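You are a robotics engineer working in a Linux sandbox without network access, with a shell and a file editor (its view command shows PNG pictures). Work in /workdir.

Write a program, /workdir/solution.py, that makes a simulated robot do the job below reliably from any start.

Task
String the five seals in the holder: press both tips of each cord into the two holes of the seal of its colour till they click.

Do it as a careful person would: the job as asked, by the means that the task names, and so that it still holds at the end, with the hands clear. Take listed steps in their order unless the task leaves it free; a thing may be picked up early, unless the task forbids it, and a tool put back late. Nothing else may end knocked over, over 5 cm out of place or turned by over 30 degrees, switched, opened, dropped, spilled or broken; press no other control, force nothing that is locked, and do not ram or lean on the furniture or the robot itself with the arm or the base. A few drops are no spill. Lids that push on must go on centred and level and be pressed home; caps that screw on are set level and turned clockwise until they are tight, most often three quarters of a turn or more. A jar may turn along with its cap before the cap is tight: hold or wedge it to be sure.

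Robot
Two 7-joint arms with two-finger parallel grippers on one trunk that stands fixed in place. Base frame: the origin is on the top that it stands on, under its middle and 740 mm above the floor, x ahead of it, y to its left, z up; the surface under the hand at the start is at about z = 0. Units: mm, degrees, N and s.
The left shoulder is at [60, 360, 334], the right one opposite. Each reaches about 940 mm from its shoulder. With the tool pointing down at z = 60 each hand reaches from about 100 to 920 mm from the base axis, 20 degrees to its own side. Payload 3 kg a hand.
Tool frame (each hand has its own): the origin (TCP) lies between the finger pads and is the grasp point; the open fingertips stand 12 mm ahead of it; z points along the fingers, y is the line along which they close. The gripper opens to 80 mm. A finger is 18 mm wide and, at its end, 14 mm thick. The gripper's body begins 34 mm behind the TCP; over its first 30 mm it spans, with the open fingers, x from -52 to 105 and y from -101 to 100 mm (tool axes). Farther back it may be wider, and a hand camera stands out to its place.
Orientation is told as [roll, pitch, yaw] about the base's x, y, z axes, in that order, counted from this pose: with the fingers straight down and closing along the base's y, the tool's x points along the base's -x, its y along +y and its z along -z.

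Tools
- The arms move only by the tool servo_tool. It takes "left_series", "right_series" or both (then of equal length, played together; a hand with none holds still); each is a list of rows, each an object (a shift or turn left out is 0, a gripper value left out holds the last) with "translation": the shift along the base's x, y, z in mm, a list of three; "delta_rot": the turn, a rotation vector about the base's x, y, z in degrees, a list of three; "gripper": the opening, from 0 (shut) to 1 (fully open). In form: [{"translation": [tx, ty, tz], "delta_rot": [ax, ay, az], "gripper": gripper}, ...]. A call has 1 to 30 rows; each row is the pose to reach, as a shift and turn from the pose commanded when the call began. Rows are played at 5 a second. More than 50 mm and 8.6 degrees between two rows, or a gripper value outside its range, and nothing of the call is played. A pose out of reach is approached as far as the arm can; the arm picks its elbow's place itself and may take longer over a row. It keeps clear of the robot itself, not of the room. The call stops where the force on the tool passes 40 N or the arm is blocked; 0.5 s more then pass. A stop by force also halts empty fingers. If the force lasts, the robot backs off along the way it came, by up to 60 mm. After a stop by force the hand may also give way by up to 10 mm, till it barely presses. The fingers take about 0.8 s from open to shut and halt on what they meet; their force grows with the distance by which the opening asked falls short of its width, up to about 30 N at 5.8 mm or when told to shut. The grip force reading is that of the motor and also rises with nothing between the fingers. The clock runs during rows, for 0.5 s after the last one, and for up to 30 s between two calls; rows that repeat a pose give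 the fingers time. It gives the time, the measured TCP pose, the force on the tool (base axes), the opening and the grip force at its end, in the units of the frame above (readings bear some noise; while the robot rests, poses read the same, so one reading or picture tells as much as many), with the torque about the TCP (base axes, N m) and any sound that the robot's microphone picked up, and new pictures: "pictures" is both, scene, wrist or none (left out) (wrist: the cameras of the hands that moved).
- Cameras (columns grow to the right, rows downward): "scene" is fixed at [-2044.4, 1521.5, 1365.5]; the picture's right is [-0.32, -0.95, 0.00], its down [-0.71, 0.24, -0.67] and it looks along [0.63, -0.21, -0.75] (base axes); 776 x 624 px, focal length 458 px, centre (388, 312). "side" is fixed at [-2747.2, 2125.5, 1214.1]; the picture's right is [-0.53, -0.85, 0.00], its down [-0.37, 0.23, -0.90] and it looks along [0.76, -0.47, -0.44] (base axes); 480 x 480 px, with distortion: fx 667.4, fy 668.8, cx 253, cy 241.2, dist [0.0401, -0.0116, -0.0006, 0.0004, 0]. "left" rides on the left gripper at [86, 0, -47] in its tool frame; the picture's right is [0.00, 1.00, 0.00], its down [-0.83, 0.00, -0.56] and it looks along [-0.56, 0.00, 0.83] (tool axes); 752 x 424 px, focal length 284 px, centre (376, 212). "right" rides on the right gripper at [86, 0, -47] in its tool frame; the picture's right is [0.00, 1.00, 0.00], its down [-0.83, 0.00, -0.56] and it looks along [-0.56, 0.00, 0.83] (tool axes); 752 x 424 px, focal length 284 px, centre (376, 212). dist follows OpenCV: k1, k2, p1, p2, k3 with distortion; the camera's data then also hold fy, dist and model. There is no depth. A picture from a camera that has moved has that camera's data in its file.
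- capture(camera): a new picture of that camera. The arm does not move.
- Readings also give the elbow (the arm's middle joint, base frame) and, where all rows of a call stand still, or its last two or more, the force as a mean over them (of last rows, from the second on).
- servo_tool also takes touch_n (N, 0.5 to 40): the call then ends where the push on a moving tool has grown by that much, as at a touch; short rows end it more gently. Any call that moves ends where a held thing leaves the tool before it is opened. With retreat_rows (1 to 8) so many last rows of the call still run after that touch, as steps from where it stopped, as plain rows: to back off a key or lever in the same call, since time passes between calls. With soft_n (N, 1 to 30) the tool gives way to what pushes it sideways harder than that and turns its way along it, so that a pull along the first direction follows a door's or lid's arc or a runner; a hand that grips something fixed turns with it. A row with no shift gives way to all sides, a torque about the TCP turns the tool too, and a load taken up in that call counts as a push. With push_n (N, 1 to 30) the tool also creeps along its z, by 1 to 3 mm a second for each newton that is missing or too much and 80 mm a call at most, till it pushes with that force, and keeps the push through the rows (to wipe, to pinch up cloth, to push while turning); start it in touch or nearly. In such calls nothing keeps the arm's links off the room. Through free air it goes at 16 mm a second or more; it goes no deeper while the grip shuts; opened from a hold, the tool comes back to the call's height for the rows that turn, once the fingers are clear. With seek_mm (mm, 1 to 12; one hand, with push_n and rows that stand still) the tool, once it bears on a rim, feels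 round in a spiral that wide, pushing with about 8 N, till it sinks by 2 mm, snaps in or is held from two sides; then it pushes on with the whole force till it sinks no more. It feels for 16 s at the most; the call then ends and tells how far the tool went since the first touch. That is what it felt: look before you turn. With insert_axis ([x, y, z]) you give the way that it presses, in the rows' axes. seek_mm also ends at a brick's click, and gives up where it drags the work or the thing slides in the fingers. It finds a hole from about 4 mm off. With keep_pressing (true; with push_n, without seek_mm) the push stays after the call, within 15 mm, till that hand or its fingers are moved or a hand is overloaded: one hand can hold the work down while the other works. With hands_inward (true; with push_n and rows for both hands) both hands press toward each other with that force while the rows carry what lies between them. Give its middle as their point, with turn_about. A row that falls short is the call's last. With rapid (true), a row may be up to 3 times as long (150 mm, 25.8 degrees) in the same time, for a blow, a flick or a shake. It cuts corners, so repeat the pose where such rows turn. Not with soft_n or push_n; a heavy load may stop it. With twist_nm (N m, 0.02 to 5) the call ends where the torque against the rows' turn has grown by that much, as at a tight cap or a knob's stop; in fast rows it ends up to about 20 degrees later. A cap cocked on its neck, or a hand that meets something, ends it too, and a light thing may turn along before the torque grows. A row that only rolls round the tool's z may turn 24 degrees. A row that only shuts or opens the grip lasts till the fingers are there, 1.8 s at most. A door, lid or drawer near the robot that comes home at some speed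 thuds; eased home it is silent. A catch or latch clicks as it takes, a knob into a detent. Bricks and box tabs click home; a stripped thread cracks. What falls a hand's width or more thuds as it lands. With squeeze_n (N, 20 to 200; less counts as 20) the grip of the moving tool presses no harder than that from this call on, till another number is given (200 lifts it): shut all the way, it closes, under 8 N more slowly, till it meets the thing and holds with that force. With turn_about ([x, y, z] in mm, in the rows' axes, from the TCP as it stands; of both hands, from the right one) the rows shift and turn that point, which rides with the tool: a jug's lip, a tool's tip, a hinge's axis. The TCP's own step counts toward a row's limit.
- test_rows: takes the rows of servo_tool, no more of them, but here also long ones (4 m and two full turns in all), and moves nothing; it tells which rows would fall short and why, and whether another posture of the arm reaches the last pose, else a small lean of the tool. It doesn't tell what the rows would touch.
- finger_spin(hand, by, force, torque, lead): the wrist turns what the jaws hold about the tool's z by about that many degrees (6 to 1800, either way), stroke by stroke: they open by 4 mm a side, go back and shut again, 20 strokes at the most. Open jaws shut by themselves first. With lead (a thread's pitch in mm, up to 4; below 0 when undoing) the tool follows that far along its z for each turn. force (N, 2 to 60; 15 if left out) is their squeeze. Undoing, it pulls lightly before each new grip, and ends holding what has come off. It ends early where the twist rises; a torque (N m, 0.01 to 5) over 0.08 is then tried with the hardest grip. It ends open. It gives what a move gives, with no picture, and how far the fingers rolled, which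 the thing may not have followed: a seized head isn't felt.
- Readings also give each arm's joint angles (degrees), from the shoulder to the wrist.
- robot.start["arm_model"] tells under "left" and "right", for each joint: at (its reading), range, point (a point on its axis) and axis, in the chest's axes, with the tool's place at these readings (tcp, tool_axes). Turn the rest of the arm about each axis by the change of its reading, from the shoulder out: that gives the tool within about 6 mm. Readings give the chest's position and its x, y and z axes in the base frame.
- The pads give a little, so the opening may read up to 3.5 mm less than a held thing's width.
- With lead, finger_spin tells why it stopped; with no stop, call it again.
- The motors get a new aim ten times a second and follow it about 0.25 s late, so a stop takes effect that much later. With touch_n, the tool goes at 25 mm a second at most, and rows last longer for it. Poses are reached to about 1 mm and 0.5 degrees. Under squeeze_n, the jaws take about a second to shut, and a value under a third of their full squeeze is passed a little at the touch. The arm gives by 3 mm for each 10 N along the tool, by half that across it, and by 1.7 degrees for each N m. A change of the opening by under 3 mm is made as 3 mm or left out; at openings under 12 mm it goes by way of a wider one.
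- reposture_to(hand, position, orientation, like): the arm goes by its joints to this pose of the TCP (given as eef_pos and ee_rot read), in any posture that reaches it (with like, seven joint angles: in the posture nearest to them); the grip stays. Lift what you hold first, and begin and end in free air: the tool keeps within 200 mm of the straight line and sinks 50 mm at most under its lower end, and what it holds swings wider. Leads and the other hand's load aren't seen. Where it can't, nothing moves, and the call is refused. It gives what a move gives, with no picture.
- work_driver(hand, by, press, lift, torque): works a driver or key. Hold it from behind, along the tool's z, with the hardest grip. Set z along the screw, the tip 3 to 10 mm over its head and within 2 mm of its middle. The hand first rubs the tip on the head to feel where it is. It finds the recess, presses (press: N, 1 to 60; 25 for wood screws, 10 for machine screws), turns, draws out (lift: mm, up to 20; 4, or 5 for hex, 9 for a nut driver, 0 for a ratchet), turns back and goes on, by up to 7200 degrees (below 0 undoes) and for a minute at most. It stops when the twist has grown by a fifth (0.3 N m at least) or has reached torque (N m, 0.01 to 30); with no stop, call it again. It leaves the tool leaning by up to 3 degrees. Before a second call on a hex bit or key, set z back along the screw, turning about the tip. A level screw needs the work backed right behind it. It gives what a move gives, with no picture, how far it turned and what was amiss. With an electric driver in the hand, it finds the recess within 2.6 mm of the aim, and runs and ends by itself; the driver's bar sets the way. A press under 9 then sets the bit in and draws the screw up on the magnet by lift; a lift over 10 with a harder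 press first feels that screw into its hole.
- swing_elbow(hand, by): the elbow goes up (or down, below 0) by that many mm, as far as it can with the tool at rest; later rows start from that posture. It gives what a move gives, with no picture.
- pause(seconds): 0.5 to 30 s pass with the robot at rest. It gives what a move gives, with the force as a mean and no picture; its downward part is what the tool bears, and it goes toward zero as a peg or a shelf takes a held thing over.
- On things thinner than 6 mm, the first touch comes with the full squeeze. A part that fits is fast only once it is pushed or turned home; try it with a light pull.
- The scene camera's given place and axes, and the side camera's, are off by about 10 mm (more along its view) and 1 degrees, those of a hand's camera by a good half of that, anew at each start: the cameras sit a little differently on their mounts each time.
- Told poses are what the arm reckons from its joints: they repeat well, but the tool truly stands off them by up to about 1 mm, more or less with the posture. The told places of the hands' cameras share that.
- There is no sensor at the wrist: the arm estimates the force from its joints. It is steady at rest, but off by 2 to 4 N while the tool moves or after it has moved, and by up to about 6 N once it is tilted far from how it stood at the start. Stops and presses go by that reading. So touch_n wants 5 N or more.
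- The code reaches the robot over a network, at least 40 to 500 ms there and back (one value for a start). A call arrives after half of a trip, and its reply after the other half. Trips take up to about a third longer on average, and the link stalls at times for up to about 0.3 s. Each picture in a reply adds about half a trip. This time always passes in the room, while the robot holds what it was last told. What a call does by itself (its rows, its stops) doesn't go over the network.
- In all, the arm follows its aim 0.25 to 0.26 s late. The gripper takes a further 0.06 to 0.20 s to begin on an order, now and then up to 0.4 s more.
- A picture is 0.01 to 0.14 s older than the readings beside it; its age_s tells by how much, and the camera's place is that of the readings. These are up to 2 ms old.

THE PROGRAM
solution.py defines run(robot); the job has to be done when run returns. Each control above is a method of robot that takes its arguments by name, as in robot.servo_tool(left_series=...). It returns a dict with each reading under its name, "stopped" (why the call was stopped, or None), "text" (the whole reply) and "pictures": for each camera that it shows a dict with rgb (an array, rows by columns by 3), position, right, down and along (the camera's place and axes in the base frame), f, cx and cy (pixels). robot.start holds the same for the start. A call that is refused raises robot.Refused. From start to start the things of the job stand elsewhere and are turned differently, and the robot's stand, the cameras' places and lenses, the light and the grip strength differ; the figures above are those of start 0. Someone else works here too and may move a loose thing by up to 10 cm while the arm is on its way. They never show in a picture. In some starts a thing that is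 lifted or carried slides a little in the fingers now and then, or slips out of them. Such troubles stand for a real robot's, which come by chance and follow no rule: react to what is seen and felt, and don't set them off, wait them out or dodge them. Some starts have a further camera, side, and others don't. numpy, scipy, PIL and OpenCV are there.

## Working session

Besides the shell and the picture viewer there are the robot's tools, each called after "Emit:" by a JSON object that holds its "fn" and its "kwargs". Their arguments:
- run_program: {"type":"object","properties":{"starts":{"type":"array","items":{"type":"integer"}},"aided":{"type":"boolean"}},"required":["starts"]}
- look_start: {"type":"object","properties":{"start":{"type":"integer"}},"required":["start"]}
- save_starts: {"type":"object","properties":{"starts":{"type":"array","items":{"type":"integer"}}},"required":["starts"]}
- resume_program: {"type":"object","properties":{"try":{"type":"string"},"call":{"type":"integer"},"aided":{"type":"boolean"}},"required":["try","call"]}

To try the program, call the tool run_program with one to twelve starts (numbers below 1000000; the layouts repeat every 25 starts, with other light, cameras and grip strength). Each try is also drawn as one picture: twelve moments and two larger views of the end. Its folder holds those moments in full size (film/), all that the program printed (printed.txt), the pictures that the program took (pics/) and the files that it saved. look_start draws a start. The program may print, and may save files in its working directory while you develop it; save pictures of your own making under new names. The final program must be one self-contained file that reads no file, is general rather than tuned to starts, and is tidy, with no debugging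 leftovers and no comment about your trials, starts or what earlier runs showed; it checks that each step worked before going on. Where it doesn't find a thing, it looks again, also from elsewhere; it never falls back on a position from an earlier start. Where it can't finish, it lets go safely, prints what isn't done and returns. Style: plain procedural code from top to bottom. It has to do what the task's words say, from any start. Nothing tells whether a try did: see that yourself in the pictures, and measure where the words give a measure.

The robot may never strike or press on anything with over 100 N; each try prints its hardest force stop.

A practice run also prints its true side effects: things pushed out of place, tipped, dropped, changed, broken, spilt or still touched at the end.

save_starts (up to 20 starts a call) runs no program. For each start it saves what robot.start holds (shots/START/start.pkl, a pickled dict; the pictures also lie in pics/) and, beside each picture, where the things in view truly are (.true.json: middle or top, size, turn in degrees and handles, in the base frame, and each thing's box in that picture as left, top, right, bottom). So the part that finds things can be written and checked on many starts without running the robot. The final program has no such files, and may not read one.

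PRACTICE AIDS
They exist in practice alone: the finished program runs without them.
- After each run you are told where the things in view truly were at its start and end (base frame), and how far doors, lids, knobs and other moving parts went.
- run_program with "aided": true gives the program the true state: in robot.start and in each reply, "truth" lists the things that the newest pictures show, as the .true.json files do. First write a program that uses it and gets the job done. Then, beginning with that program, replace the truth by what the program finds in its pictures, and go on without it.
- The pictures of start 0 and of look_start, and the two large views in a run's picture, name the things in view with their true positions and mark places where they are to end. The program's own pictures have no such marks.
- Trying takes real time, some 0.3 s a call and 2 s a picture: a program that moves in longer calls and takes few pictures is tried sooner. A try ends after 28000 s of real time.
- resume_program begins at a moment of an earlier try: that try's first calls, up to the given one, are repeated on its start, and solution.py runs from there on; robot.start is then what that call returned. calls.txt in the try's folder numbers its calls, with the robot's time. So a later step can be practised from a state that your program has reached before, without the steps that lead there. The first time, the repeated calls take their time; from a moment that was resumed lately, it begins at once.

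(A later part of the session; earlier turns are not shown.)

```bash
cd /workdir && cat src/70_act.py src/80_run.py
```

```text
# ---------------------------------------------------------------- handling a tip

def near_views(job, plan):
    """A posture and a tool place near a plan's hover from which its tip is in plain sight, from two sides.

    The fingers keep out of the loops of the strung seals, which they could hook on the way."""
    hand, tip, hover = plan.hand, plan.tip, plan.place + plan.lift
    turn, length, rise = np.mgrid[0:360:45, 0:76:25, 0:91:30].reshape(3, -1)
    shifts = length[:, None] * heading(azimuth_of(plan.axes[:, 1]) + turn) + rise[:, None] * UP
    q = shifted(hand, np.tile(plan.hover, (len(shifts), 1)), shifts)
    gap = np.minimum(clearances(hand, q, surroundings(job, hand), plan.opening).min(1), 2 * joint_room(q).min(1))
    shot = SimpleNamespace(**dict(vars(job.last_shot[hand]), place=hover, axes=plan.axes, opening=plan.opening))
    marks, eyes = tip.centre + np.outer([-14, -5, 5, 16], tip.way), camera_of(shot)[0] + shifts
    from_edges = cv2.distanceTransform(np.pad(in_sight(shot)[1:-1, 1:-1], 1), cv2.DIST_L2, 3)
    sight_lines = marks + (eyes[:, None] - marks) * np.linspace(0.05, 0.8, 25)[:, None, None, None]
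    margin = np.minimum(sampled(shot, from_edges, marks - shifts[:, None]).min(1),
                        3 * distance_to(job_solids(job) + mast_solids(), sight_lines).min((0, 2)))
    from_loops = distance_to(loop_solids(job), hover + 12 * plan.axes[:, 2] + shifts)
    merit = (1.5 * np.minimum(gap, 14) + 1.5 * np.clip(margin, 0, 16) + 0.6 * np.minimum(from_loops, 0)
             - 1000 * ((gap < 5) | (margin < 2)))
    sights, away = unit(eyes - tip.centre), np.linalg.norm(shifts, axis=1)
    spread = np.degrees(np.arccos(np.clip(sights @ sights.T, -1, 1)))
    merits = (merit - away / 16)[:, None] + merit - away / 8 + 1.5 * np.minimum(spread, 20) - 1000 * (spread < 12)
    if merits.max() < -500:
        raise Setback('there is no room to look at the tip')
    first, second = np.unravel_index(merits.argmax(), merits.shape)
    log('views', shifts[first], shifts[second], margin[[first, second]], round(spread[first, second]))  #D
    return q[first], hover + shifts[second]


def lift_force(job):
    return job.now[job.hand + '_wrist_force'][2]


def bear_down(job, force, floor, step=1.5):
    """Lowers the tool step by step toward a place, till it is there or meets a force, or till a click is heard.

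    The arm also gives sideways under a load; each step makes up for that, as a tip that leans would jam."""
    for _ in range(25):
        place = pose(job, job.hand)[0]
        if job.clicked or lift_force(job) > force or place[2] < floor[2]:
            break
        reply = play(job, job.hand, [{'translation': [*np.clip(floor - place, -0.9, 0.9)[:2], -step]}])
        job.trace = getattr(job, 'trace', '') + ' %.1f:%.0f' % (pose(job, job.hand)[0][2] - floor[2], lift_force(job))  #D
        job.drift = 'd%s f%s' % ((pose(job, job.hand)[0] - floor)[:2], np.round(job.now[job.hand + '_wrist_force'][:2]))  #D
        if reply['stopped']:
            break


def shut_on(job, plan):
    """Sets the fingers down on both sides of a tip and shuts them; job.held then tells how it sits in them."""
    hand, tip, for_pressing = plan.hand, plan.tip, plan.grip is PRESS_GRIP
    glide_freely(job, hand, plan.place + 14 * UP, plan.axes)
    glide(job, hand, plan.place + (2.5 if for_pressing else 0.8) * UP, plan.axes, stride=2, touch_n=8)
    if for_pressing or plan.grip.bare:
        job.clicked = False
        bear_down(job, lift_force(job) + 3, plan.place - 1.8 * UP, 1.0)
    high = pose(job, hand)[0][2] - plan.place[2]
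    under_tip = tip.centre[2] - finger_points(*pose(job, hand), 0)[:, 2].min()
    if high > 2.0 and (for_pressing or under_tip < 0.5):
        log('high', high, vars(job).pop('trace', ''))  #D
        raise Setback('something lies under the fingers')
    set_fingers(job, hand, 0)
    log('gripped', '%.1f' % high, pose(job, hand)[0] - plan.place, job.now[hand + '_opening'], vars(job).pop('trace', ''))  #D
    if not plan.grip.bare and not BARREL_RADIUS < job.now[hand + '_opening'] < 2 * BARREL_RADIUS + 3:
        raise Setback(f'the fingers missed the {tip.colour} tip')
    place, axes = pose(job, hand)
    felt_bench = for_pressing and tip.centre[2] < 2 * BARREL_RADIUS
    job.held = in_hand(tip, place - felt_bench * min(high, 1.2) * UP, axes)
    job.held.grip = plan.grip


def check_grip(job):
    if job.now[job.hand + '_opening'] < BARREL_RADIUS and not job.held.grip.bare:
        raise Setback(f'the {job.held.colour} tip slipped out of the fingers')


def near_shots(job, plan):
    """Shots of a plan's tip: two with the hand held as for the grip, and then more from other sides."""
    with suppress(Setback):
        first, second = near_views(job, plan)
        travel(job, plan.hand, first)
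        yield look(job, plan.hand)
        glide_freely(job, plan.hand, second, plan.axes)
        yield look(job, plan.hand)
    log('other views')  #D
    yield from islice(shots_round(job, plan.tip.centre), 4)


def get_ready(job, plan):
    take_turn(job, plan.hand)
    if abs(job.now[plan.hand + '_opening'] - plan.opening) > 3:
        set_fingers(job, plan.hand, plan.opening)


def measured_grip(job, step):
    """Measures a step's tip from near by, and plans the grip anew."""
    plan = step.pick
    get_ready(job, plan)
    tip = locate_tip(job, near_shots(job, plan), plan.tip)
    if not tip:
        raise Setback(f'the {step.colour} tip is not where it was seen')
    skew = plan.grip.skew + (azimuth_of(plan.tip.way) - azimuth_of(tip.way) + 180) % 360 - 180
    unturned = SimpleNamespace(**dict(vars(plan.grip), skew=np.clip(skew, -52, 52)))
    plan.tip.centre, plan.tip.way = tip.centre, tip.way
    exact = plan_grip(job, plan.hand, tip, plan.grip, 2)
    if step.spots:
        exact = exact or plan_moving(job, [tip], CARRY_GRIPS, step.spots, [plan.hand]) or plan_grip(job, plan.hand, tip, unturned, 2)
    if not exact:
        raise Setback(f'the {step.colour} tip cannot be taken as it lies')
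    return exact


def cord_grip(job, step):
    """Finds a grip on a step's bare cord, for when its tips cannot be taken."""
    job.pulls[step.colour] += 1
    if job.filled[step.colour]:
        step.spots = [nearer_seal(job, spot) for spot in step.spots]
    plan = plan_moving(job, handles_on_cord(job, step.colour), CORD_GRIPS, step.spots, HANDS)
    if not plan:
        raise Setback(f'the {step.colour} cord cannot be taken as it lies')
    log('pinch', plan.hand, plan.tip.centre, plan.tip.way, tuple(vars(plan.grip).values())[:3], round(plan.cost, 1))  #D
    return plan


def pick_up(job, plan):
    """Grips a tip or a cord and lifts it."""
    hand = plan.hand
    get_ready(job, plan)
    turn = np.linalg.norm(rotvec(plan.axes @ pose(job, hand)[1].T))
    if turn < 15 and np.abs(plan.hover - joints(job, hand)).max() < 45 and can_glide(job, hand, plan.place + plan.lift, plan.axes):
        glide_freely(job, hand, plan.place + plan.lift, plan.axes)
    else:
        travel(job, hand, plan.hover)
    shut_on(job, plan)
    glide_freely(job, hand, plan.place + plan.lift)
    if plan.grip.bare: look(job, hand)  #D
    check_grip(job)


def corners_by_seal(job):
    """A way on which the wrist turns before the seal, where the cord is slack and hangs clear of the bench."""
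    ahead = 65 if job.filled[job.held.colour] else 90
    return np.tile(job.holes[job.held.colour].mean(0) - ahead * job.back + 85 * UP, (2, 1))


def corners_aloft(job, start, end, height):
    """A way on which the whole cord is lifted off what it lies on, and comes down slantwise where there is room."""
    others = {colour: 1 for colour in COLOURS if colour != job.held.colour}

    def crowding(place):
        cords = ink_under(job, place, 0, np.arange(-40.0, 41), np.arange(-40.0, 41), others)
        return cords + 0.5 * np.linalg.norm(place - start) + 10 * max(abs(place[1]) - 190, 0)

    middle = end + ((job.holder - end) @ job.back - 135) * job.back
    landing = min((middle + side * 125 * job.along for side in (1, -1)), key=crowding)
    return np.array([start, landing]) * [1, 1, 0] + height * UP


def carry(job, goal, corners):
    travel(job, job.hand, goal, corners)
    check_grip(job)


def lay_down(job, spots, whole=False, draped=False):
    """Lays the held tip on the first of some spots that it can reach, without pulling at the cord's other end."""
    hand, held = job.hand, job.held
    plan = next((way for way in (plan_laying(job, hand, held, held.grip, spot) for spot in spots) if way), None)
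    if not plan:
        raise Setback(f'there is no place to lay the {held.colour} tip')
    log('lay', plan.spot.centre, round(azimuth_of(plan.spot.way)), round(plan.spot.cost, 1), whole, draped)  #D
    job.laid[held.colour].append(plan.spot.centre)
    start, end = pose(job, hand)[0], plan.place + plan.lift
    corners = (start + np.outer(ROUTE_SHARES[1:3], end - start)) * [1, 1, 0] + CARRY_HEIGHT * UP
    if job.filled[held.colour]:
        if draped or np.abs(plan.hover - joints(job, hand)).max() > 60:
            corners = corners_by_seal(job)
        if draped:
            corners[0] = (start + 2 * job.holes[held.colour].mean(0)) / 3
            corners[:, 2] = 215
    elif draped or whole:
        corners = corners_aloft(job, start, end, CORD_LENGTH + (120 if draped else 35))
    carry(job, plan.hover, corners)
    if not held.grip.bare:
        glide_freely(job, hand, plan.place + 0.25 * plan.lift, plan.axes)
    glide(job, hand, plan.place, stride=2, touch_n=7)
    set_fingers(job, hand, max(NARROW, job.now[hand + '_opening'] + 8))
    job.held = None
    glide(job, hand, pose(job, hand)[0] + 14 * UP)
    set_fingers(job, hand, WIDE)
    glide_freely(job, hand, end)


def sinks_in(job, mouth):
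    """Lowers the held tip from a little over a tool place, and presses it in till it clicks or the grip gives.

    A pin in its hole goes on sinking as the force grows; one that stands beside the hole does not."""
    unloaded = min(lift_force(job), 4)
    glide(job, job.hand, mouth + 1.5 * UP)
    depths = []
    for force in (5.5, 13):
        bear_down(job, unloaded + force, mouth - 4 * UP)
        depths.append(mouth[2] - pose(job, job.hand)[0][2])
    log('probe', '%.0f' % unloaded, vars(job).pop('trace', ''))  #D
    if depths[1] > min(depths[0] + 0.8, 2.2):
        bear_down(job, unloaded + 28, np.append(pose(job, job.hand)[0][:2], mouth[2] - PIN_DEPTH - 1.5))
        log('pushed', job.clicked, job.drift, vars(job).pop('trace', ''))  #D
    return job.clicked or mouth[2] - pose(job, job.hand)[0][2] > min(depths[0] + 2.5, 3.3)


def enter_hole(job, plan):
    """Feels for a hole with the held tip's pin, nearer and farther than it seems to lie, and presses the tip into it."""
    hand, held = job.hand, job.held
    pin, forward = plan.axes @ (held.centre + TIP_END * held.way), np.cross(plan.axes[:, 1], UP)
    mouth = job.holes[held.colour][plan.hole] - pin
    job.clicked = False
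    for ahead in PROBES:
        glide_freely(job, hand, mouth + ahead * forward + 4 * UP, plan.axes, stride=6)
        aside = seal_shift(job, look(job, hand), held.colour)
        log('above', ahead, 0, job.holes[held.colour][plan.hole] + aside, truth(job, SimpleNamespace(colour=held.colour, centre=pose(job, hand)[0] + pin + 14.5 * UP)))  #D
        if sinks_in(job, mouth + ahead * forward + aside):
            play(job, hand, [{'translation': [0, 0, rise]} for rise in (-1, -1, 2)])
            job.holes[held.colour] = job.holes[held.colour] + ahead * forward / 2 + aside
            return
        play(job, hand, [{'translation': [0, 0, 6 + 0.25 * lift_force(job)]}])
    glide(job, hand, plan.place + plan.lift)
    raise Setback(f'the {held.colour} tip did not find its hole')


def press_tail(job, hole):
    """Drives home a tip that stands half way in its hole: the fingers, upright and shut round the cord, bear on it."""
    hand = job.hand
    facing = pose(job, hand)[1]
    for lean, swing in product((0, -10, -20, -30, -45), (0, 12, -12)):
        axes = leaning(azimuth_of(facing[:, 0]) + swing, lean)
        home = hole + (TIP_SHOULDER - TIP_TAIL) * UP - axes @ [min(-lean / 6, 7.5), 0, 12]
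        if fingers_fit(job, home, axes, NARROW) and can_glide(job, hand, home + 5 * UP, axes):
            glide(job, hand, home + 10 * UP, axes)
            glide(job, hand, home + 8.5 * UP, axes)
            if np.linalg.norm(pose(job, hand)[0] - home - 8.5 * UP) < 1.8:
                break
    else:
        return
    set_fingers(job, hand, 2 * CORD_RADIUS + 1.4)
    unloaded = min(lift_force(job), 4)
    bear_down(job, unloaded + 5, home - 4 * UP)
    play(job, hand, [{'translation': [0, 0, 2]}])
    set_fingers(job, hand, 0)
    look(job, hand)  #D
    log('tail', lean, swing, pose(job, hand)[0] - home, vars(job).pop('trace', ''), truth(job, SimpleNamespace(colour=job.colour, centre=hole + 5.5 * UP)), job.now[hand + '_opening'])  #D
    bear_down(job, unloaded + 30, home - 4 * UP)
    look(job, hand)  #D
    log('tailed', job.clicked, job.drift, vars(job).pop('trace', ''), truth(job, SimpleNamespace(colour=job.colour, centre=hole + 5.5 * UP)), job.now[hand + '_opening'])  #D
    play(job, hand, [{'translation': [0, 0, np.clip(0.2 * lift_force(job), 0.5, 5)]}])
    set_fingers(job, hand, NARROW)


def draw_back(job):
    """Draws the fingers out from under the cord of a standing tip before they rise: a tug would unseat the tip."""
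    hand = job.hand
    axes = pose(job, hand)[1]
    away = heading(azimuth_of(axes[:, 0]))
    for choices in ([(32, 12), (25, 20), (12, 22)], [(25, 30), (14, 30), (0, 30)], [(7, 50), (0, 35), (0, 15)]):
        places = [pose(job, hand)[0] + back * away + rise * UP for back, rise in choices]
        glide(job, hand, next((place for place in places if can_glide(job, hand, place, axes)), places[-1]), stride=8)
        if choices[0][1] == 50: log('drawn', round((pose(job, hand)[0] - job.holes[job.colour].mean(0)) @ away)); look(job, hand)  #D


def finish_press(job, colour, k):
    for _ in range(2):
        if not job.clicked:
            press_tail(job, job.holes[colour][k])
    if not job.clicked:
        job.unheard.add((colour, k))
    draw_back(job)


def press_home(job):
    """Presses the held tip into its seal till it clicks, and lets go of it."""
    hand, held = job.hand, job.held
    check_held(job, [look(job, hand)])
    plan = plan_press(job, hand, held)
    if not plan:
        raise Setback(f'the {held.colour} seal is out of reach')
    log('press', plan.hole, round(azimuth_of(plan.axes[:, 0])), round(plan.merit))  #D
    job.colour = held.colour  #D
    carry(job, plan.hover, corners_by_seal(job))
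    shots = [look(job, hand)]
    for rise in (34, 48):
        glide_freely(job, hand, plan.place + rise * UP, plan.axes)
        shots.append(look(job, hand))
        if slide_in(shots, held)[1] > 0.8:
            break
    check_held(job, *combinations(shots, 2))
    enter_hole(job, plan)
    set_fingers(job, hand, NARROW)
    job.held = None
    job.filled[held.colour].append(plan.hole)
    job.seen_home.discard(held.colour)
    finish_press(job, held.colour, plan.hole)


def press_again(job, colour, k):
    """Comes down on a tip that stands out of its hole, and drives it home."""
    hole = job.holes[colour][k]
    job.colour = colour  #D
    plans = [reach(job, hand, hole + 42 * UP, leaning(azimuth_of(side * job.along) + swing, 0), NARROW, PRESS_LIFT)
             for swing, side, hand in product((0, 25, -25), (1, -1), HANDS)]
    plan = max(filter(None, plans), default=None,
               key=lambda plan: plan.merit + 8 * (plan.hand == job.hand) - 15 * abs(plan.axes[:, 0] @ job.back))
    if not plan:
        raise Setback(f'the {colour} seal is out of reach')
    get_ready(job, plan)
    travel(job, plan.hand, plan.hover)
    glide(job, plan.hand, plan.place, plan.axes, stride=5, touch_n=12)
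    job.clicked = False
    finish_press(job, colour, k)


def recover(job):
    """Lays down what the hand still holds, opens it and takes it off the bench."""
    hand = job.hand
    if job.held and job.now[hand + '_opening'] > 2 * CORD_RADIUS:
        try:
            lay_down(job, islice(resting_spots(job, job.held.colour, HANDS, None), 20))
        except Setback:
            glide(job, hand, pose(job, hand)[0] - 15 * UP, stride=3, touch_n=6)
    job.held = None
    set_fingers(job, hand, max(NARROW, job.now[hand + '_opening'] + 4))
    place = pose(job, hand)[0]
    if place[2] < 50:
        glide(job, hand, np.append(place[:2], 58))
    set_fingers(job, hand, NARROW)


# ---------------------------------------------------------------- the job

def new_job(robot):
    """What is known at the start: till they are seen, the holder and the chart may stand anywhere along the bench."""
    things = {'holder': [box([280, 0, 0], [60, 300, SEAL_TOP + 4])], 'seals': [],
              'chart': chart_solids(np.array([310.0, 0, 0]), 0, 420) + [box([540, 0, 0], [100, 420, 182])]}
    return SimpleNamespace(robot=robot, now=dict(robot.start), hand=None, held=None, things=things, board=[],
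                           mount={hand: np.zeros(6) for hand in HANDS}, holes={}, tips={}, ink=None, missed=[], last_shot={},
                           barred={hand: [] for hand in HANDS},
                           grid=level_grid(MAP_MIDDLE, MAP_HALF, BARREL_RADIUS, 1), dice=np.random.default_rng(0),
                           filled={colour: [] for colour in COLOURS}, laid={colour: [] for colour in COLOURS},
                           setbacks=dict.fromkeys(COLOURS, 0), pulls=dict.fromkeys(COLOURS, 0),
                           clicked=False, gaping=set(), unheard=set(), seen_home=set())


def open_colours(job):
    return [colour for colour in COLOURS if colour in job.holes and len(job.filled[colour]) < 2 and job.setbacks[colour] < MOST_SETBACKS]


def choose_step(job, colours, current):
    """Stays with the cord in hand as long as that goes well; else takes the one that is easiest to do."""
    steps = [plan_step(job, current)] if current in colours else []
    if not steps or not steps[0] or steps[0].trouble > 12:
        steps += [plan_step(job, colour) for colour in colours if colour != current]
    steps = [step for step in steps if step]
    if len(steps) > 1: log('choices', [(step.colour, round(step.cost, 1)) for step in steps])  #D
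    return min(steps, key=lambda step: step.cost + 3 * job.setbacks[step.colour], default=None)


def do_step(job, step):
    """Carries a step out, or leaves things safe for another try; tells whether it worked."""
    attempts = [(step.pick.tip.centre, step.pick.grip)] if step.pick else []
    try:
        pick_up(job, measured_grip(job, step) if step.pick else cord_grip(job, step))
        if step.spots:
            lay_down(job, step.spots, step.whole, step.draped)
        else:
            press_home(job)
        return True
    except Setback as setback:
        print(f'Trying again: {setback}.')
        job.setbacks[step.colour] += 1
        job.missed += attempts
        recover(job)
        return False


def doubtful_colours(job):
    """The seals to look at from the side: where a hole shows or no click was heard, and in the end all of them."""
    return [colour for colour in COLOURS if job.filled[colour] and job.setbacks[colour] < 2 * MOST_SETBACKS
            and (colour in dict(job.gaping | job.unheard) or not (open_colours(job) or colour in job.seen_home))]


def check_seating(job, colour):
    """Looks whether the tips in a seal are home, presses again those that are not, and takes back those that are gone."""
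    fits = side_fits(job, colour)
    gone = [k for k, fit in fits.items() if max(fit) < (1 if (colour, k) in job.gaping | job.unheard else 0.7) * TIP_FIT]
    proud = [k for k, (home, out) in fits.items() if out > home + PROUD_LEAD and k not in gone]
    job.unheard -= {(colour, k) for k in fits}
    job.seen_home.discard(colour)
    if fits and not gone and not proud:
        job.seen_home.add(colour)
    if colour not in job.seen_home or colour in dict(job.gaping):
        job.setbacks[colour] += 2
    for k in gone:
        print(f'Trying again: a {colour} tip is not in its hole.')
        job.filled[colour].remove(k)
    for k in proud:
        print(f'Trying again: a {colour} tip is not home.')
        try:
            press_again(job, colour, k)
        except Setback as setback:
            print(f'Trying again: {setback}.')


def string_seals(job):
    current, at_a_loss = None, 0
    for _ in range(MOST_STEPS):
        survey(job, [current] if current in open_colours(job) else open_colours(job))
        doubtful = doubtful_colours(job)
        for colour in doubtful:
            check_seating(job, colour)
        if doubtful:
            continue
        if not open_colours(job):
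            return
        step = choose_step(job, open_colours(job), current)
        if step:
            current, at_a_loss = step.colour, 0
            log('STEP', current, 'pull' if not step.pick else 'move' if step.spots else 'press', *([step.pick.hand, step.pick.tip.centre, tuple(vars(step.pick.grip).values())[:3]] if step.pick else []), round(step.trouble, 1))  #D
            if not do_step(job, step) and job.setbacks[current] % 3 == 0:
                current = None
        elif at_a_loss < 2:
            current, at_a_loss = None, at_a_loss + 1
            take_turn(job, OTHER[job.hand])
        else:
            raise Setback('no loose tip can be taken')


def clear_hands(job):
    for hand in HANDS:
        try:
            set_fingers(job, hand, WIDE)
            park(job, hand)
        except Setback as setback:
            print(f'The {hand} arm stays where it is: {setback}.')


def report(job):
    undone = [f'{2 - len(job.filled[colour])} {colour} tip(s) not in the seal' for colour in COLOURS if len(job.filled[colour]) < 2]
    undone += [f'{colour} tips not seen to be home' for colour in COLOURS if len(job.filled[colour]) == 2 and colour not in job.seen_home]
    print('Not done: ' + '; '.join(undone) + '.' if undone else 'All five seals are strung.')


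def run(robot):
    job = new_job(robot)
    try:
        for hand in reversed(HANDS):
            shots = calibrate(job, hand)
        place_chart(job, shots[::2])
        string_seals(job)
    except Setback as setback:
        print(f'Giving up: {setback}.')
    clear_hands(job)
    report(job)
```

```bash
cd /workdir && cat src/30_motion.py src/50_survey.py
```

```text
# ---------------------------------------------------------------- planning a way

def shortfalls(way, q, slack):
    """By how much each posture of a stack misses each demand of a way; slack widens the demands."""
    gap = clearances(way.hand, q, way.solids, way.opening)
    return np.hstack([way.gap + slack * way.more_gap - gap, 3 * (way.room + 3 * slack - joint_room(q))])


def is_clear(way, a, b, grace=0):
    q = np.linspace(a, b, int(np.abs(b - a).max() / 1.5) + 2)
    return shortfalls(way, q, 0).max() <= grace


def relaxed(way, q):
    """Bends a chain of postures toward its route and away from whatever is too near, and keeps it short."""
    n = len(q) - 2
    chain = np.kron(2.3 * np.eye(n) - np.eye(n, k=1) - np.eye(n, k=-1), np.eye(7))
    nudges = np.vstack([np.zeros(7), 0.3 * np.eye(7)])
    stations = (np.arange(4 * n + 4) + 0.5) / 4
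    blend = np.maximum(1 - np.abs(stations[:, None] - np.arange(n + 2)), 0)
    slack = np.minimum(np.minimum(stations, stations[::-1]), 1)[:, None]
    aims = np.stack([np.interp(stations / (n + 1), ROUTE_SHARES, column) for column in way.route.T], 1)
    for count in range(45):
        worst = 4 * np.arange(n + 1) + (np.maximum(shortfalls(way, blend @ q, slack), 0).sum(1).reshape(-1, 4) + [0, 1, 0, 0]).argmax(1)
        trials = ((blend[worst] @ q)[:, None] + nudges).reshape(-1, 7)
        miss = shortfalls(way, trials, np.repeat(slack[worst], 8, 0)).reshape(n + 1, 8, -1)
        stray = tool_places(way.hand, trials).reshape(n + 1, 8, 3) - aims[worst, None]
        tautness = 0.3 if way.carrying else np.where(stray[:, :1] * UP < 0, 0.2, 0.01)
        miss = np.dstack([miss * (miss[:, :1] > 0), tautness * stray])
        slope = (miss[:, 1:] - miss[:, :1]) / 0.3
        share = blend[worst, 1:-1]
        stiffness = np.einsum('sa,sb,sij->aibj', share, share, slope @ slope.transpose(0, 2, 1), optimize=True)
        pull = 2 * q[1:-1] - q[:-2] - q[2:] + 0.5 * share.T @ np.einsum('sik,sk->si', slope, miss[:, 0])
        step = -np.linalg.solve(chain + 0.5 * stiffness.reshape(7 * n, 7 * n), pull.ravel()).reshape(n, 7)
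        q[1:-1] += step * min(0.7 if count < 25 else 0.3, 8 / (np.abs(step).max() + 1e-9))
        if np.abs(step).max() < 0.5:
            break
    return q


def is_one_move(way, q):
    """Whether the arm may go from the first of some postures to the last by its joints in one call."""
    place = tool_places(way.hand, np.linspace(q[0], q[-1], len(q)))
    stray = place - tool_places(way.hand, q)
    bulge = np.linalg.norm(place - np.linspace(place[0], place[-1], len(q)), axis=1).max()
    dip = min(place[0, 2], place[-1, 2]) - place[:, 2].min()
    stride, leeway = (80, 20) if way.carrying else (120, 150)
    return (np.abs(q[-1] - q[0]).max() <= stride and np.linalg.norm(stray, axis=1).max() < leeway
            and stray[:, 2].min() > -25 and bulge < 110 and dip < 30 and is_clear(way, q[0], q[-1]))


def fewest_moves(way, q):
    stops, i = [], 0
    while i < len(q) - 1:
        i = next((j for j in range(len(q) - 1, i, -1) if is_one_move(way, q[i:j + 1])), None)
        if i is None:
            return None
        stops.append(q[i])
    return stops


def new_way(job, hand, start, goal, corners):
    """The demands on a way between two postures.  A tip is carried by two corners; an empty hand stays over the cords."""
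    ends, opening = np.array([start, goal]), job.now[hand + '_opening']
    solids = surroundings(job, hand, joints(job, OTHER[hand]))
    gap = clearances(hand, ends, solids, opening).min(0)
    a, b = tool_places(hand, ends)
    route = a + np.outer(ROUTE_SHARES, b - a)
    route[1:3] = np.maximum(route[1:3], [-np.inf, -np.inf, FREE_HEIGHT]) if corners is None else corners
    return SimpleNamespace(hand=hand, solids=solids, opening=opening, route=route, carrying=corners is not None,
                           gap=np.minimum(gap - 2, 14.0), more_gap=np.clip(gap - 10, 5, 14),
                           room=np.minimum(joint_room(ends).min(0) - 0.1, 3.0))


def plan_way(way, start, goal, dice, detour):
    """The postures to stop at from start to goal, by the shortest way that is clear or by a detour, or None."""
    middle = (start + goal) / 2
    least = int(np.linalg.norm(np.diff(way.route, axis=0), axis=1).sum() / 50)
    for attempt in range(detour, detour + 7):
        via = np.append(READY[:6], middle[6]) + (attempt > 1) * dice.normal(0, 22, 7) if attempt else middle
        legs = [np.linspace(a, b, max(int(np.abs(b - a).max() / 11) + 4, least)) for a, b in ((start, via), (via, goal))]
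        lenient = SimpleNamespace(**dict(vars(way), gap=np.minimum(way.gap, way.gap * max(1 - 0.2 * (attempt - detour), 0.5))))
        stops = fewest_moves(lenient, relaxed(way, np.vstack([legs[0], legs[1][1:]])))
        if stops:
            if attempt: log('detour', attempt, start.round().tolist(), goal.round().tolist())  #D
            return stops
    log('NOWAY', way.hand, start.round(1).tolist(), goal.round(1).tolist())  #D
    return None


# ---------------------------------------------------------------- moving

def note(job, reply):
    job.now.update(reply)
    job.clicked |= any(sound in str(reply.get('heard')) for sound in ('snap', 'click'))
    return reply


def joints(job, hand):
    return np.array(job.now[hand + '_joint angles'], float)


def pose(job, hand):
    turn = Rotation.from_euler('xyz', job.now[hand + '_ee_rot'], degrees=True).as_matrix()
    return np.array(job.now[hand + '_eef_pos'], float), turn @ FINGERS_DOWN


def play(job, hand, rows, **options):
    try:
        return note(job, job.robot.servo_tool(**{hand + '_series': rows}, **options))
    except job.robot.Refused as refusal:
        raise Setback('a move was refused') from refusal


def glide(job, hand, place, axes=None, stride=12.0, **options):
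    """Moves the tool in a straight line, by stride mm a row."""
    here, facing = pose(job, hand)
    shift, turn = place - here, np.zeros(3) if axes is None else rotvec(axes @ facing.T)
    n = int(np.clip(np.ceil(max(np.linalg.norm(shift) / stride, np.linalg.norm(turn) / 6)), 1, 30))
    rows = [{'translation': (shift * k / n).tolist(), 'delta_rot': (turn * k / n).tolist()} for k in range(1, n + 1)]
    return play(job, hand, rows, **options)


def glide_freely(job, hand, place, axes=None, stride=12.0):
    reply = glide(job, hand, place, axes, stride)
    if reply['stopped'] or np.linalg.norm(pose(job, hand)[0] - place) > 4:
        raise Setback('the hand fell short of its aim')


def can_glide(job, hand, place, axes):
    """Whether the arm, apart from its fingers, stays clear on a straight way to a tool pose."""
    here, facing = pose(job, hand)
    shift, turn = place - here, rotvec(axes @ facing.T)
    q = np.vstack([shifted(hand, joints(job, hand)[None], share * shift, share * turn) for share in (0.35, 0.7, 1)])
    return joint_room(q).min() > 3 and clearances(hand, q, surroundings(job, hand), NARROW)[:, :-4].min() > 4


def set_fingers(job, hand, opening):
    return play(job, hand, [{'gripper': opening / 80}])


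def swing_to(job, hand, q):
    """Moves an arm by its joints; tells whether it took the order."""
    place, axes = tool_pose(hand, q)
    angles = Rotation.from_matrix(axes @ FINGERS_DOWN).as_euler('xyz', degrees=True)
    try:
        reply = note(job, job.robot.reposture_to(hand=hand, position=place.tolist(), orientation=angles.tolist(),
                                                 like=q.tolist()))
    except job.robot.Refused:
        return False
    if reply['stopped']:
        raise Setback('the arm was stopped on its way')
    return True


def travel(job, hand, goal, corners=None):
    """Takes an arm to a posture through free air, and plans anew where it strays from the way or refuses it."""
    stops, refusals = [], 0
    while refusals < 8:
        q = joints(job, hand)
        way = new_way(job, hand, q, goal, corners)
        if not stops or not is_clear(way, q, stops[0], 3):
            stops = plan_way(way, q, goal, job.dice, int(refusals) // 2)
            refusals += 0.25
        if not stops:
            break
        if swing_to(job, hand, stops[0]):
            stops.pop(0)
            if not stops:
                return
        elif np.abs(goal - q).max() < 15 and can_glide(job, hand, *tool_pose(hand, goal)):
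            return glide_freely(job, hand, *tool_pose(hand, goal))
        else:
            refusals += 1
            if not swing_to(job, hand, (q + stops[0]) / 2):
                stops, refusals = [], refusals + 1
    job.barred[hand].append(goal)
    raise Setback('the arm finds no way to its next posture')


def best_posture(hand, place, axes, solids, opening, near, least_gap=15.0):
    """A posture for a tool pose that has room to move and lies near another one, or None."""
    q = postures(hand, place, axes)
    if not len(q):
        return None
    gap = clearances(hand, q, solids, opening).min(1)
    merit = np.minimum(gap, 30) + np.minimum(joint_room(q).min(1), 15) - 0.15 * np.linalg.norm(q - near, axis=1)
    best = np.argmax(merit - 1000 * (gap < least_gap))
    return q[best] if gap[best] >= least_gap else None


def view_pose(target, azimuth, lean, distance):
    """The tool pose whose camera sees a target in the middle of the part of its picture that the fingers leave."""
    axes = leaning(azimuth, lean)
    return np.asarray(target, float) - axes @ (CAMERA_PLACE + distance * CAMERA_GAZE), axes


def reach(job, hand, place, axes, opening, lift, least_gap=4.0):
    """How an arm best hovers at lift from a tool pose so that it can glide there, or None."""
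    solids = surroundings(job, hand)
    high = postures(hand, place + lift, axes)
    if not len(high):
        return None
    low = shifted(hand, high, -lift)
    gap = np.minimum(clearances(hand, high, solids, opening) - 3, clearances(hand, low, solids, opening))[:, :-4]
    room = np.minimum(joint_room(high), joint_room(low)).min(1)
    merit = (np.minimum(gap.min(1), 15) + 0.5 * np.minimum(gap[:, :15].min(1), 40) + np.minimum(room, 15)
             - 0.04 * np.linalg.norm((high - READY)[:, :6], axis=1) - 0.6 * np.clip(25 - high[:, 5], 0, 30)
             - 6 * (np.abs(high[:, 5]) < 9) - 0.2 * np.maximum(10 - high[:, 0], 0) - 0.7 * np.maximum(70 - low[:, 3], 0)
             - 1000 * ((gap.min(1) < least_gap) | (room < 4)))
    for barred in job.barred[hand]:
        merit -= 30 * (np.abs(high - barred).max(1) < 18)
    best = merit.argmax()
    if merit[best] < -500:
        return None
    return SimpleNamespace(hand=hand, place=place, axes=axes, opening=opening, lift=lift, hover=high[best], merit=merit[best])


# ---------------------------------------------------------------- finding the things

def look_from(job, hand, target, azimuth, lean, distance):
    """A shot of a target from about the given side, or None where the arm cannot get there."""
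    for less_lean, farther in ((0, 0), (8, 20), (16, 50)):
        place, axes = view_pose(target, azimuth, lean - less_lean, distance + farther)
        q = best_posture(hand, place, axes, surroundings(job, hand), job.now[hand + '_opening'], joints(job, hand))
        if q is not None:
            try:
                travel(job, hand, q)
                return look(job, hand)
            except Setback as setback:
                log('view failed', setback)  #D
                continue
    return None


def shots_round(job, target):
    """Shots of a target from sides that differ well, first from where the holder does not hide it."""
    outward, sights = azimuth_of((target - job.holder) @ job.back * job.back), []
    for turn, lean in ROUND_VIEWS:
        if all(leaning(outward + turn, lean) @ CAMERA_GAZE @ sight < 0.92 for sight in sights):
            shot = look_from(job, job.hand, target, outward + turn, lean, 200)
            if shot:
                sights.append(shot.axes @ CAMERA_GAZE)
                yield shot


def park(job, hand):
    if np.linalg.norm(pose(job, hand)[0] - tool_pose(hand, PARKED)[0]) > 20:
        travel(job, hand, PARKED)


def take_turn(job, hand):
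    """The arms work one at a time, as the room between them is small."""
    park(job, OTHER[hand])
    job.hand = hand


def place_holder(job):
    """Sets the holder's line and solids from the seals found so far."""
    middles = np.array(sorted((holes.mean(0) for holes in job.holes.values()), key=lambda middle: middle[1]))
    job.along = unit((middles[-1] - middles[0]) * [1, 1, 0])
    job.back = np.cross(job.along, UP)
    job.holder = (middles[0] + middles[-1]) / 2 * [1, 1, 0]
    job.frame = np.stack([job.back, job.along, UP], 1)
    unknown = max(2 * SEAL_PITCH - np.linalg.norm(middles[-1] - middles[0]) / 2, 0)
    length = HOLDER_HALF[1] + unknown
    pockets = [middles[0] + k * SEAL_PITCH * job.along for k in range(-4, 5)]
    job.things['holder'] = [box(job.holder + HOLDER_HALF[2] * UP, [HOLDER_HALF[0], length, HOLDER_HALF[2]], job.frame)]
    job.things['seals'] = [box(pocket - 12 * UP, [SEAL_HALF[0] + 1.5, SEAL_HALF[1] + 1.5, 12], job.frame)
                           for pocket in pockets if abs((pocket - job.holder) @ job.along) < length]


def calibrate(job, hand):
    """Looks at the seals from several sides to learn where they are and how this hand's camera sits."""
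    take_turn(job, hand)
    set_fingers(job, hand, NARROW)
    shots, sightings, target = [], [], np.append(MAP_MIDDLE, 0)
    for azimuth, lean, distance, beyond in CALIBRATION_VIEWS:
        shot = look_from(job, hand, target + [beyond, 0, 0], -SIDE[hand] * azimuth, lean, distance)
        seen = seals_in(shot, target, (50 if shots else 140, 380)) if shot else {}
        if len(seen) >= 2:
            shots.append(shot)
            sightings.append(seen)
            target = np.median([holes.mean(0) for holes in sightings[0].values()], 0) * [1, 0.5, 0.5]
        if len(shots) >= 4:
            holes, error = fit_mount(shots, sightings)
            log('mount', hand, job.mount[hand], np.sort(error)[[len(error) // 2, -1]], [len(s) for s in sightings])  #D
            if np.percentile(error, 80) < 1.5:
                job.holes.update(holes)
                place_holder(job)
                return shots
    raise Setback('the seals were not found')


def place_chart(job, shots):
    chart = find_chart(shots, job.holder[0] + HOLDER_HALF[0])
    log('chart', chart)  #D
    if chart:
        job.things['chart'] = chart_solids(chart[0] - 6 * heading(chart[1]), chart[1], CHART_WIDTH / 2 + 8)
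        job.board = job.things['chart'][:1]


def screens(job):
    """Boxes round the bright or coloured things that could be mistaken for cords."""
    feet = [box(shoulder(hand) * [1, 1, 0] + [-40, 0, 15], [112, 92, 15]) for hand in HANDS]
    standing = [box(job.holes[colour][k] + 10 * UP, [5, 5, 11]) for colour in job.holes for k in job.filled[colour]]
    return job.things['seals'] + job.board + feet + standing


def tips_in(job, shot, colours, grid):
    ink = ink_maps(shot, grid, screens(job))
    found = {colour: tips_on(ink, grid, colour) for colour in colours}
    for tip in sum(found.values(), []):
        tip.shot, tip.eye = shot, camera_of(shot)[0]
    return found, ink


def onto_holder(job, tip):
    """Moves a tip up along its line of sight where the holder hides the bench."""
    raised = tip.centre + (tip.eye - tip.centre) * 2 * HOLDER_HALF[2] / (tip.eye[2] - tip.centre[2])
    if distance_to(job.things['holder'], raised) < BARREL_RADIUS + 2:
        tip.centre = raised
    return tip


def check_seals(job, shot):
    """Adds the seals that were hidden so far, and notes the holes that are seen although they should be filled."""
    for colour, holes in seals_in(shot, job.holder, (40, 380)).items():
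        job.holes.setdefault(colour, holes)
    spots = holes_in(shot, job.holder, (40, 380))
    job.gaping = {(colour, k) for colour, holes in job.holes.items() for k in job.filled[colour]
                  if any(np.linalg.norm(spot - holes[k]) < 4.5 for spot in spots)}


def survey(job, colours):
    """Maps the cords and their loose tips from above, and from more sides while a tip of some colours is missing."""
    job.tips = {colour: [] for colour in COLOURS}
    for number, (ahead, aside, azimuth, lean, distance) in enumerate(SURVEY_VIEWS):
        target = np.array([job.holder[0] + ahead, aside, 0])
        shot = look_from(job, job.hand, target, -SIDE[job.hand] * azimuth, lean, distance)
        if shot is None:
            continue
        if number == 0:
            check_seals(job, shot)
        found, ink = tips_in(job, shot, COLOURS, job.grid)
        if number == 0 or job.ink is None:
            job.ink = ink
        if number == 0: log('open', ' '.join(''.join('oX.-'[(k in job.filled[c]) + 2 * (not any(np.linalg.norm(p - job.holes[c][k]) < 4 for p in holes_in(shot, job.holes[c][k], (10, 10))))] for k in (0, 1)) for c in job.holes))  #D
        for colour, tips in job.tips.items():
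            for tip in found[colour]:
                is_new = all(np.linalg.norm(tip.centre - known.centre) > 7 + 12 * number for known in tips)
                if tip.score > 1.15 and is_new and len(tips) + len(job.filled[colour]) < 2:
                    tips.append(onto_holder(job, tip))
        if all(len(job.tips[colour]) + len(job.filled[colour]) == 2 for colour in colours):
            break
    log('survey', number, ' '.join(c[:2] + ''.join('(%d,%d,%d)' % (*t.centre[:2], azimuth_of(t.way)) for t in job.tips[c]) for c in colours))  #D


def can_rest_at(job, place):
    return -4 < place[2] < (70 if abs((place - job.holder) @ job.back) < 45 else 15)


def settled(tip, eye):
    """Levels a measured tip that is nearly level, and moves one that nearly lies on the bench there along the line of sight."""
    if abs(tip.way[2] + 0.02) < 0.09:
        tip.way = unit(tip.way * [1, 1, 0])
    above_bench, sight = lowest_of(tip.centre, tip.way), tip.centre - eye
    if above_bench < 5:
        tip.centre = tip.centre - sight * above_bench / sight[2]
    return tip


def locate_tip(job, shots, tip):
    """Measures a tip in the first two of some shots that agree on it; None if there are no such."""
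    grid, earlier = level_grid(tip.centre, (70, 70), tip.centre[2], 1), []
    for shot in shots:
        seen, pairs = tips_in(job, shot, [tip.colour], grid)[0][tip.colour], []
        for a, b in product(earlier, seen):
            centre, miss = crossing(a.eye, b.eye, a.centre, b.centre)
            astray = np.linalg.norm(np.cross(centre - tip.centre, unit(tip.centre - tip.eye)))
            agree = miss < 5 and a.way @ b.way > 0.3 and a.score + b.score > 2 and unit(a.eye - centre) @ unit(b.eye - centre) < 0.99
            if agree and astray < 20 and can_rest_at(job, centre):
                pairs.append(SimpleNamespace(colour=tip.colour, centre=centre, way=unit(a.way + b.way),
                                             shots=[a.shot, b.shot], eye=(a.eye + b.eye) / 2))
        if pairs:
            pair = min(pairs, key=lambda pair: np.linalg.norm(pair.centre - tip.centre))
            found = fit_tip(pair.shots, pair)
            log('fit', found.centre, round(azimuth_of(found.way)), round(np.degrees(np.arcsin(found.way[2]))), truth(job, found))  #D
            if can_rest_at(job, found.centre):
                return settled(found, pair.eye)
        earlier += seen
    return None


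def handles_on_cord(job, colour):
    """Looks round for stretches to take a cord by: low ones, near a loose tip if one is seen, and facing it."""
    tips = job.tips[colour]
    tip = tips[job.dice.integers(len(tips))] if tips else None
    densest = cv2.GaussianBlur(job.ink[colour], (0, 0), 20).argmax()
    target = tip.centre if tip else job.grid.reshape(-1, 3)[densest]
    shots = list(islice(shots_round(job, np.append(target[:2], 15)), 5))
    if len(shots) < 3:
        raise Setback(f'there is no room to look at the {colour} cord')
    tip = tip and (locate_tip(job, shots, tip) or tip)
    body = [rod(tip.centre + TIP_TAIL * tip.way, tip.centre + TIP_SHOULDER * tip.way, 14)] if tip else []
    stretches = stretches_in(shots, colour, target, screens(job) + body)
    for stretch in stretches:
        toward = tip.centre + TIP_TAIL * tip.way - stretch.centre if tip else -15 * (job.back + UP)
        stretch.way *= np.copysign(1, stretch.way @ toward)
        stretch.cost = np.linalg.norm(toward) / 10 + stretch.centre[2] / 20
    log('stretches', len(shots), [(s.centre.round().tolist(), round(s.cost, 1)) for s in sorted(stretches, key=lambda s: s.cost)[:8]])  #D
    return [stretch for stretch in stretches if stretch.cost < 8 and (stretch.centre[2] < 55 or stretch.cost < 6)]


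def check_held(job, *choices):
    """Finds the pin of the held tip in one of some sets of shots, and follows it where it has slid in the fingers."""
    held = job.held
    (along, aside), brass = max((slide_in(shots, held) for shots in choices), key=lambda found: found[1])
    held.centre = held.centre + along * held.way + [0, aside, 0]
    log('held', along, aside, 'brass %.2f' % brass, truth(job, SimpleNamespace(colour=held.colour, centre=choices[-1][-1].place + choices[-1][-1].axes @ held.centre)))  #D
    if brass < 0.6:
        raise Setback(f'the {held.colour} tip sits badly in the fingers')


def seal_shift(job, shot, colour):
    """How far aside a seal, which has play in its pocket, stands in a level shot, by the edges of its two ends."""
    step, middle = 0.2, job.holes[colour].mean(0)
    across, level = across_view(shot, middle), job.frame[:, :2]
    end = level @ (np.sign(across @ level) * (SEAL_HALF - SEAL_ROUNDING)) + SEAL_ROUNDING * across
    shifts = np.arange(-3.4, 3.5, step)
    score = -0.07 * shifts ** 2 - (np.abs(shifts) > 2.5)
    for side in (1, -1):
        points = middle + side * end - np.outer(np.arange(3, 20), UP) + shifts[:, None, None] * across
        view = cv2.GaussianBlur(np.log(sampled(shot, shot.rgb, points) + 0.15), (0, 0), 1.5)
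        score += np.sqrt(np.linalg.norm(np.gradient(view, step, axis=0), axis=-1)).mean(1)
    log('holes', middle, '%.1f' % shifts[score.argmax()], truth(job, colour))  #D
    return shifts[score.argmax()] * across


def low_views(job, colour):
    """The ways to look at a seal from a little above its top, the best first."""
    middle, plans = job.holes[colour].mean(0), []
    for distance, lean, hand in product((145, 125), (-62, -48), HANDS):
        for behind, swing in product((1, -1), (-42, -22, 0, 22, 42)):
            azimuth = azimuth_of(behind * job.back) + swing
            axes = leaning(azimuth, lean)
            place = middle + distance * direction(azimuth, 10) - axes @ CAMERA_PLACE
            plan = reach(job, hand, place, axes, NARROW, PICK_LIFT, 8)
            if plan:
                plan.merit += distance / 3 - lean / 3 + 12 * (hand == job.hand) + job.dice.uniform(0, 6)
                plans.append(plan)
    return sorted(plans, key=lambda plan: -plan.merit)


def low_shots(job, plan):
    """Shots from a plan's place and from beside it, so that a cord does not hide the same thing in both."""
    take_turn(job, plan.hand)
    set_fingers(job, plan.hand, 0)
    travel(job, plan.hand, plan.hover)
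    glide_freely(job, plan.hand, plan.place, plan.axes)
    shots = [look(job, plan.hand)]
    beside = (plan.place + aside * plan.axes[:, 1] for aside in (25, -25))
    for place in islice((place for place in beside if can_glide(job, plan.hand, place, plan.axes)), 1):
        glide(job, plan.hand, place)
        shots.append(look(job, plan.hand))
    glide(job, plan.hand, plan.place + plan.lift)
    return shots


def side_fits(job, colour):
    """For each filled hole of a seal, how well a tip that is home fits, and one that is not; in doubt, from more sides."""
    shots, sides, fits = [], [], {}
    for plan in low_views(job, colour):
        if len(sides) < 3 and all(plan.axes[:, 1] @ side < 0.97 for side in sides):
            sides.append(plan.axes[:, 1])
            with suppress(Setback):
                shots += low_shots(job, plan)
                fits = {k: np.mean([standing_fits(shot, job.holes[colour][k]) for shot in shots], 0) for k in job.filled[colour]}
                log('gaps', colour, plan.hand, round(azimuth_of(plan.axes[:, 0])), round(plan.place[2]), len(shots), [(fit.round(2).tolist(), truth(job, SimpleNamespace(colour=colour, centre=job.holes[colour][k] + 5.5 * UP))[5:-18]) for k, fit in fits.items()])  #D
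                if all(max(home, out) > TIP_FIT and abs(out - home - PROUD_LEAD) > 0.08 for home, out in fits.values()):
                    break
    return fits
```

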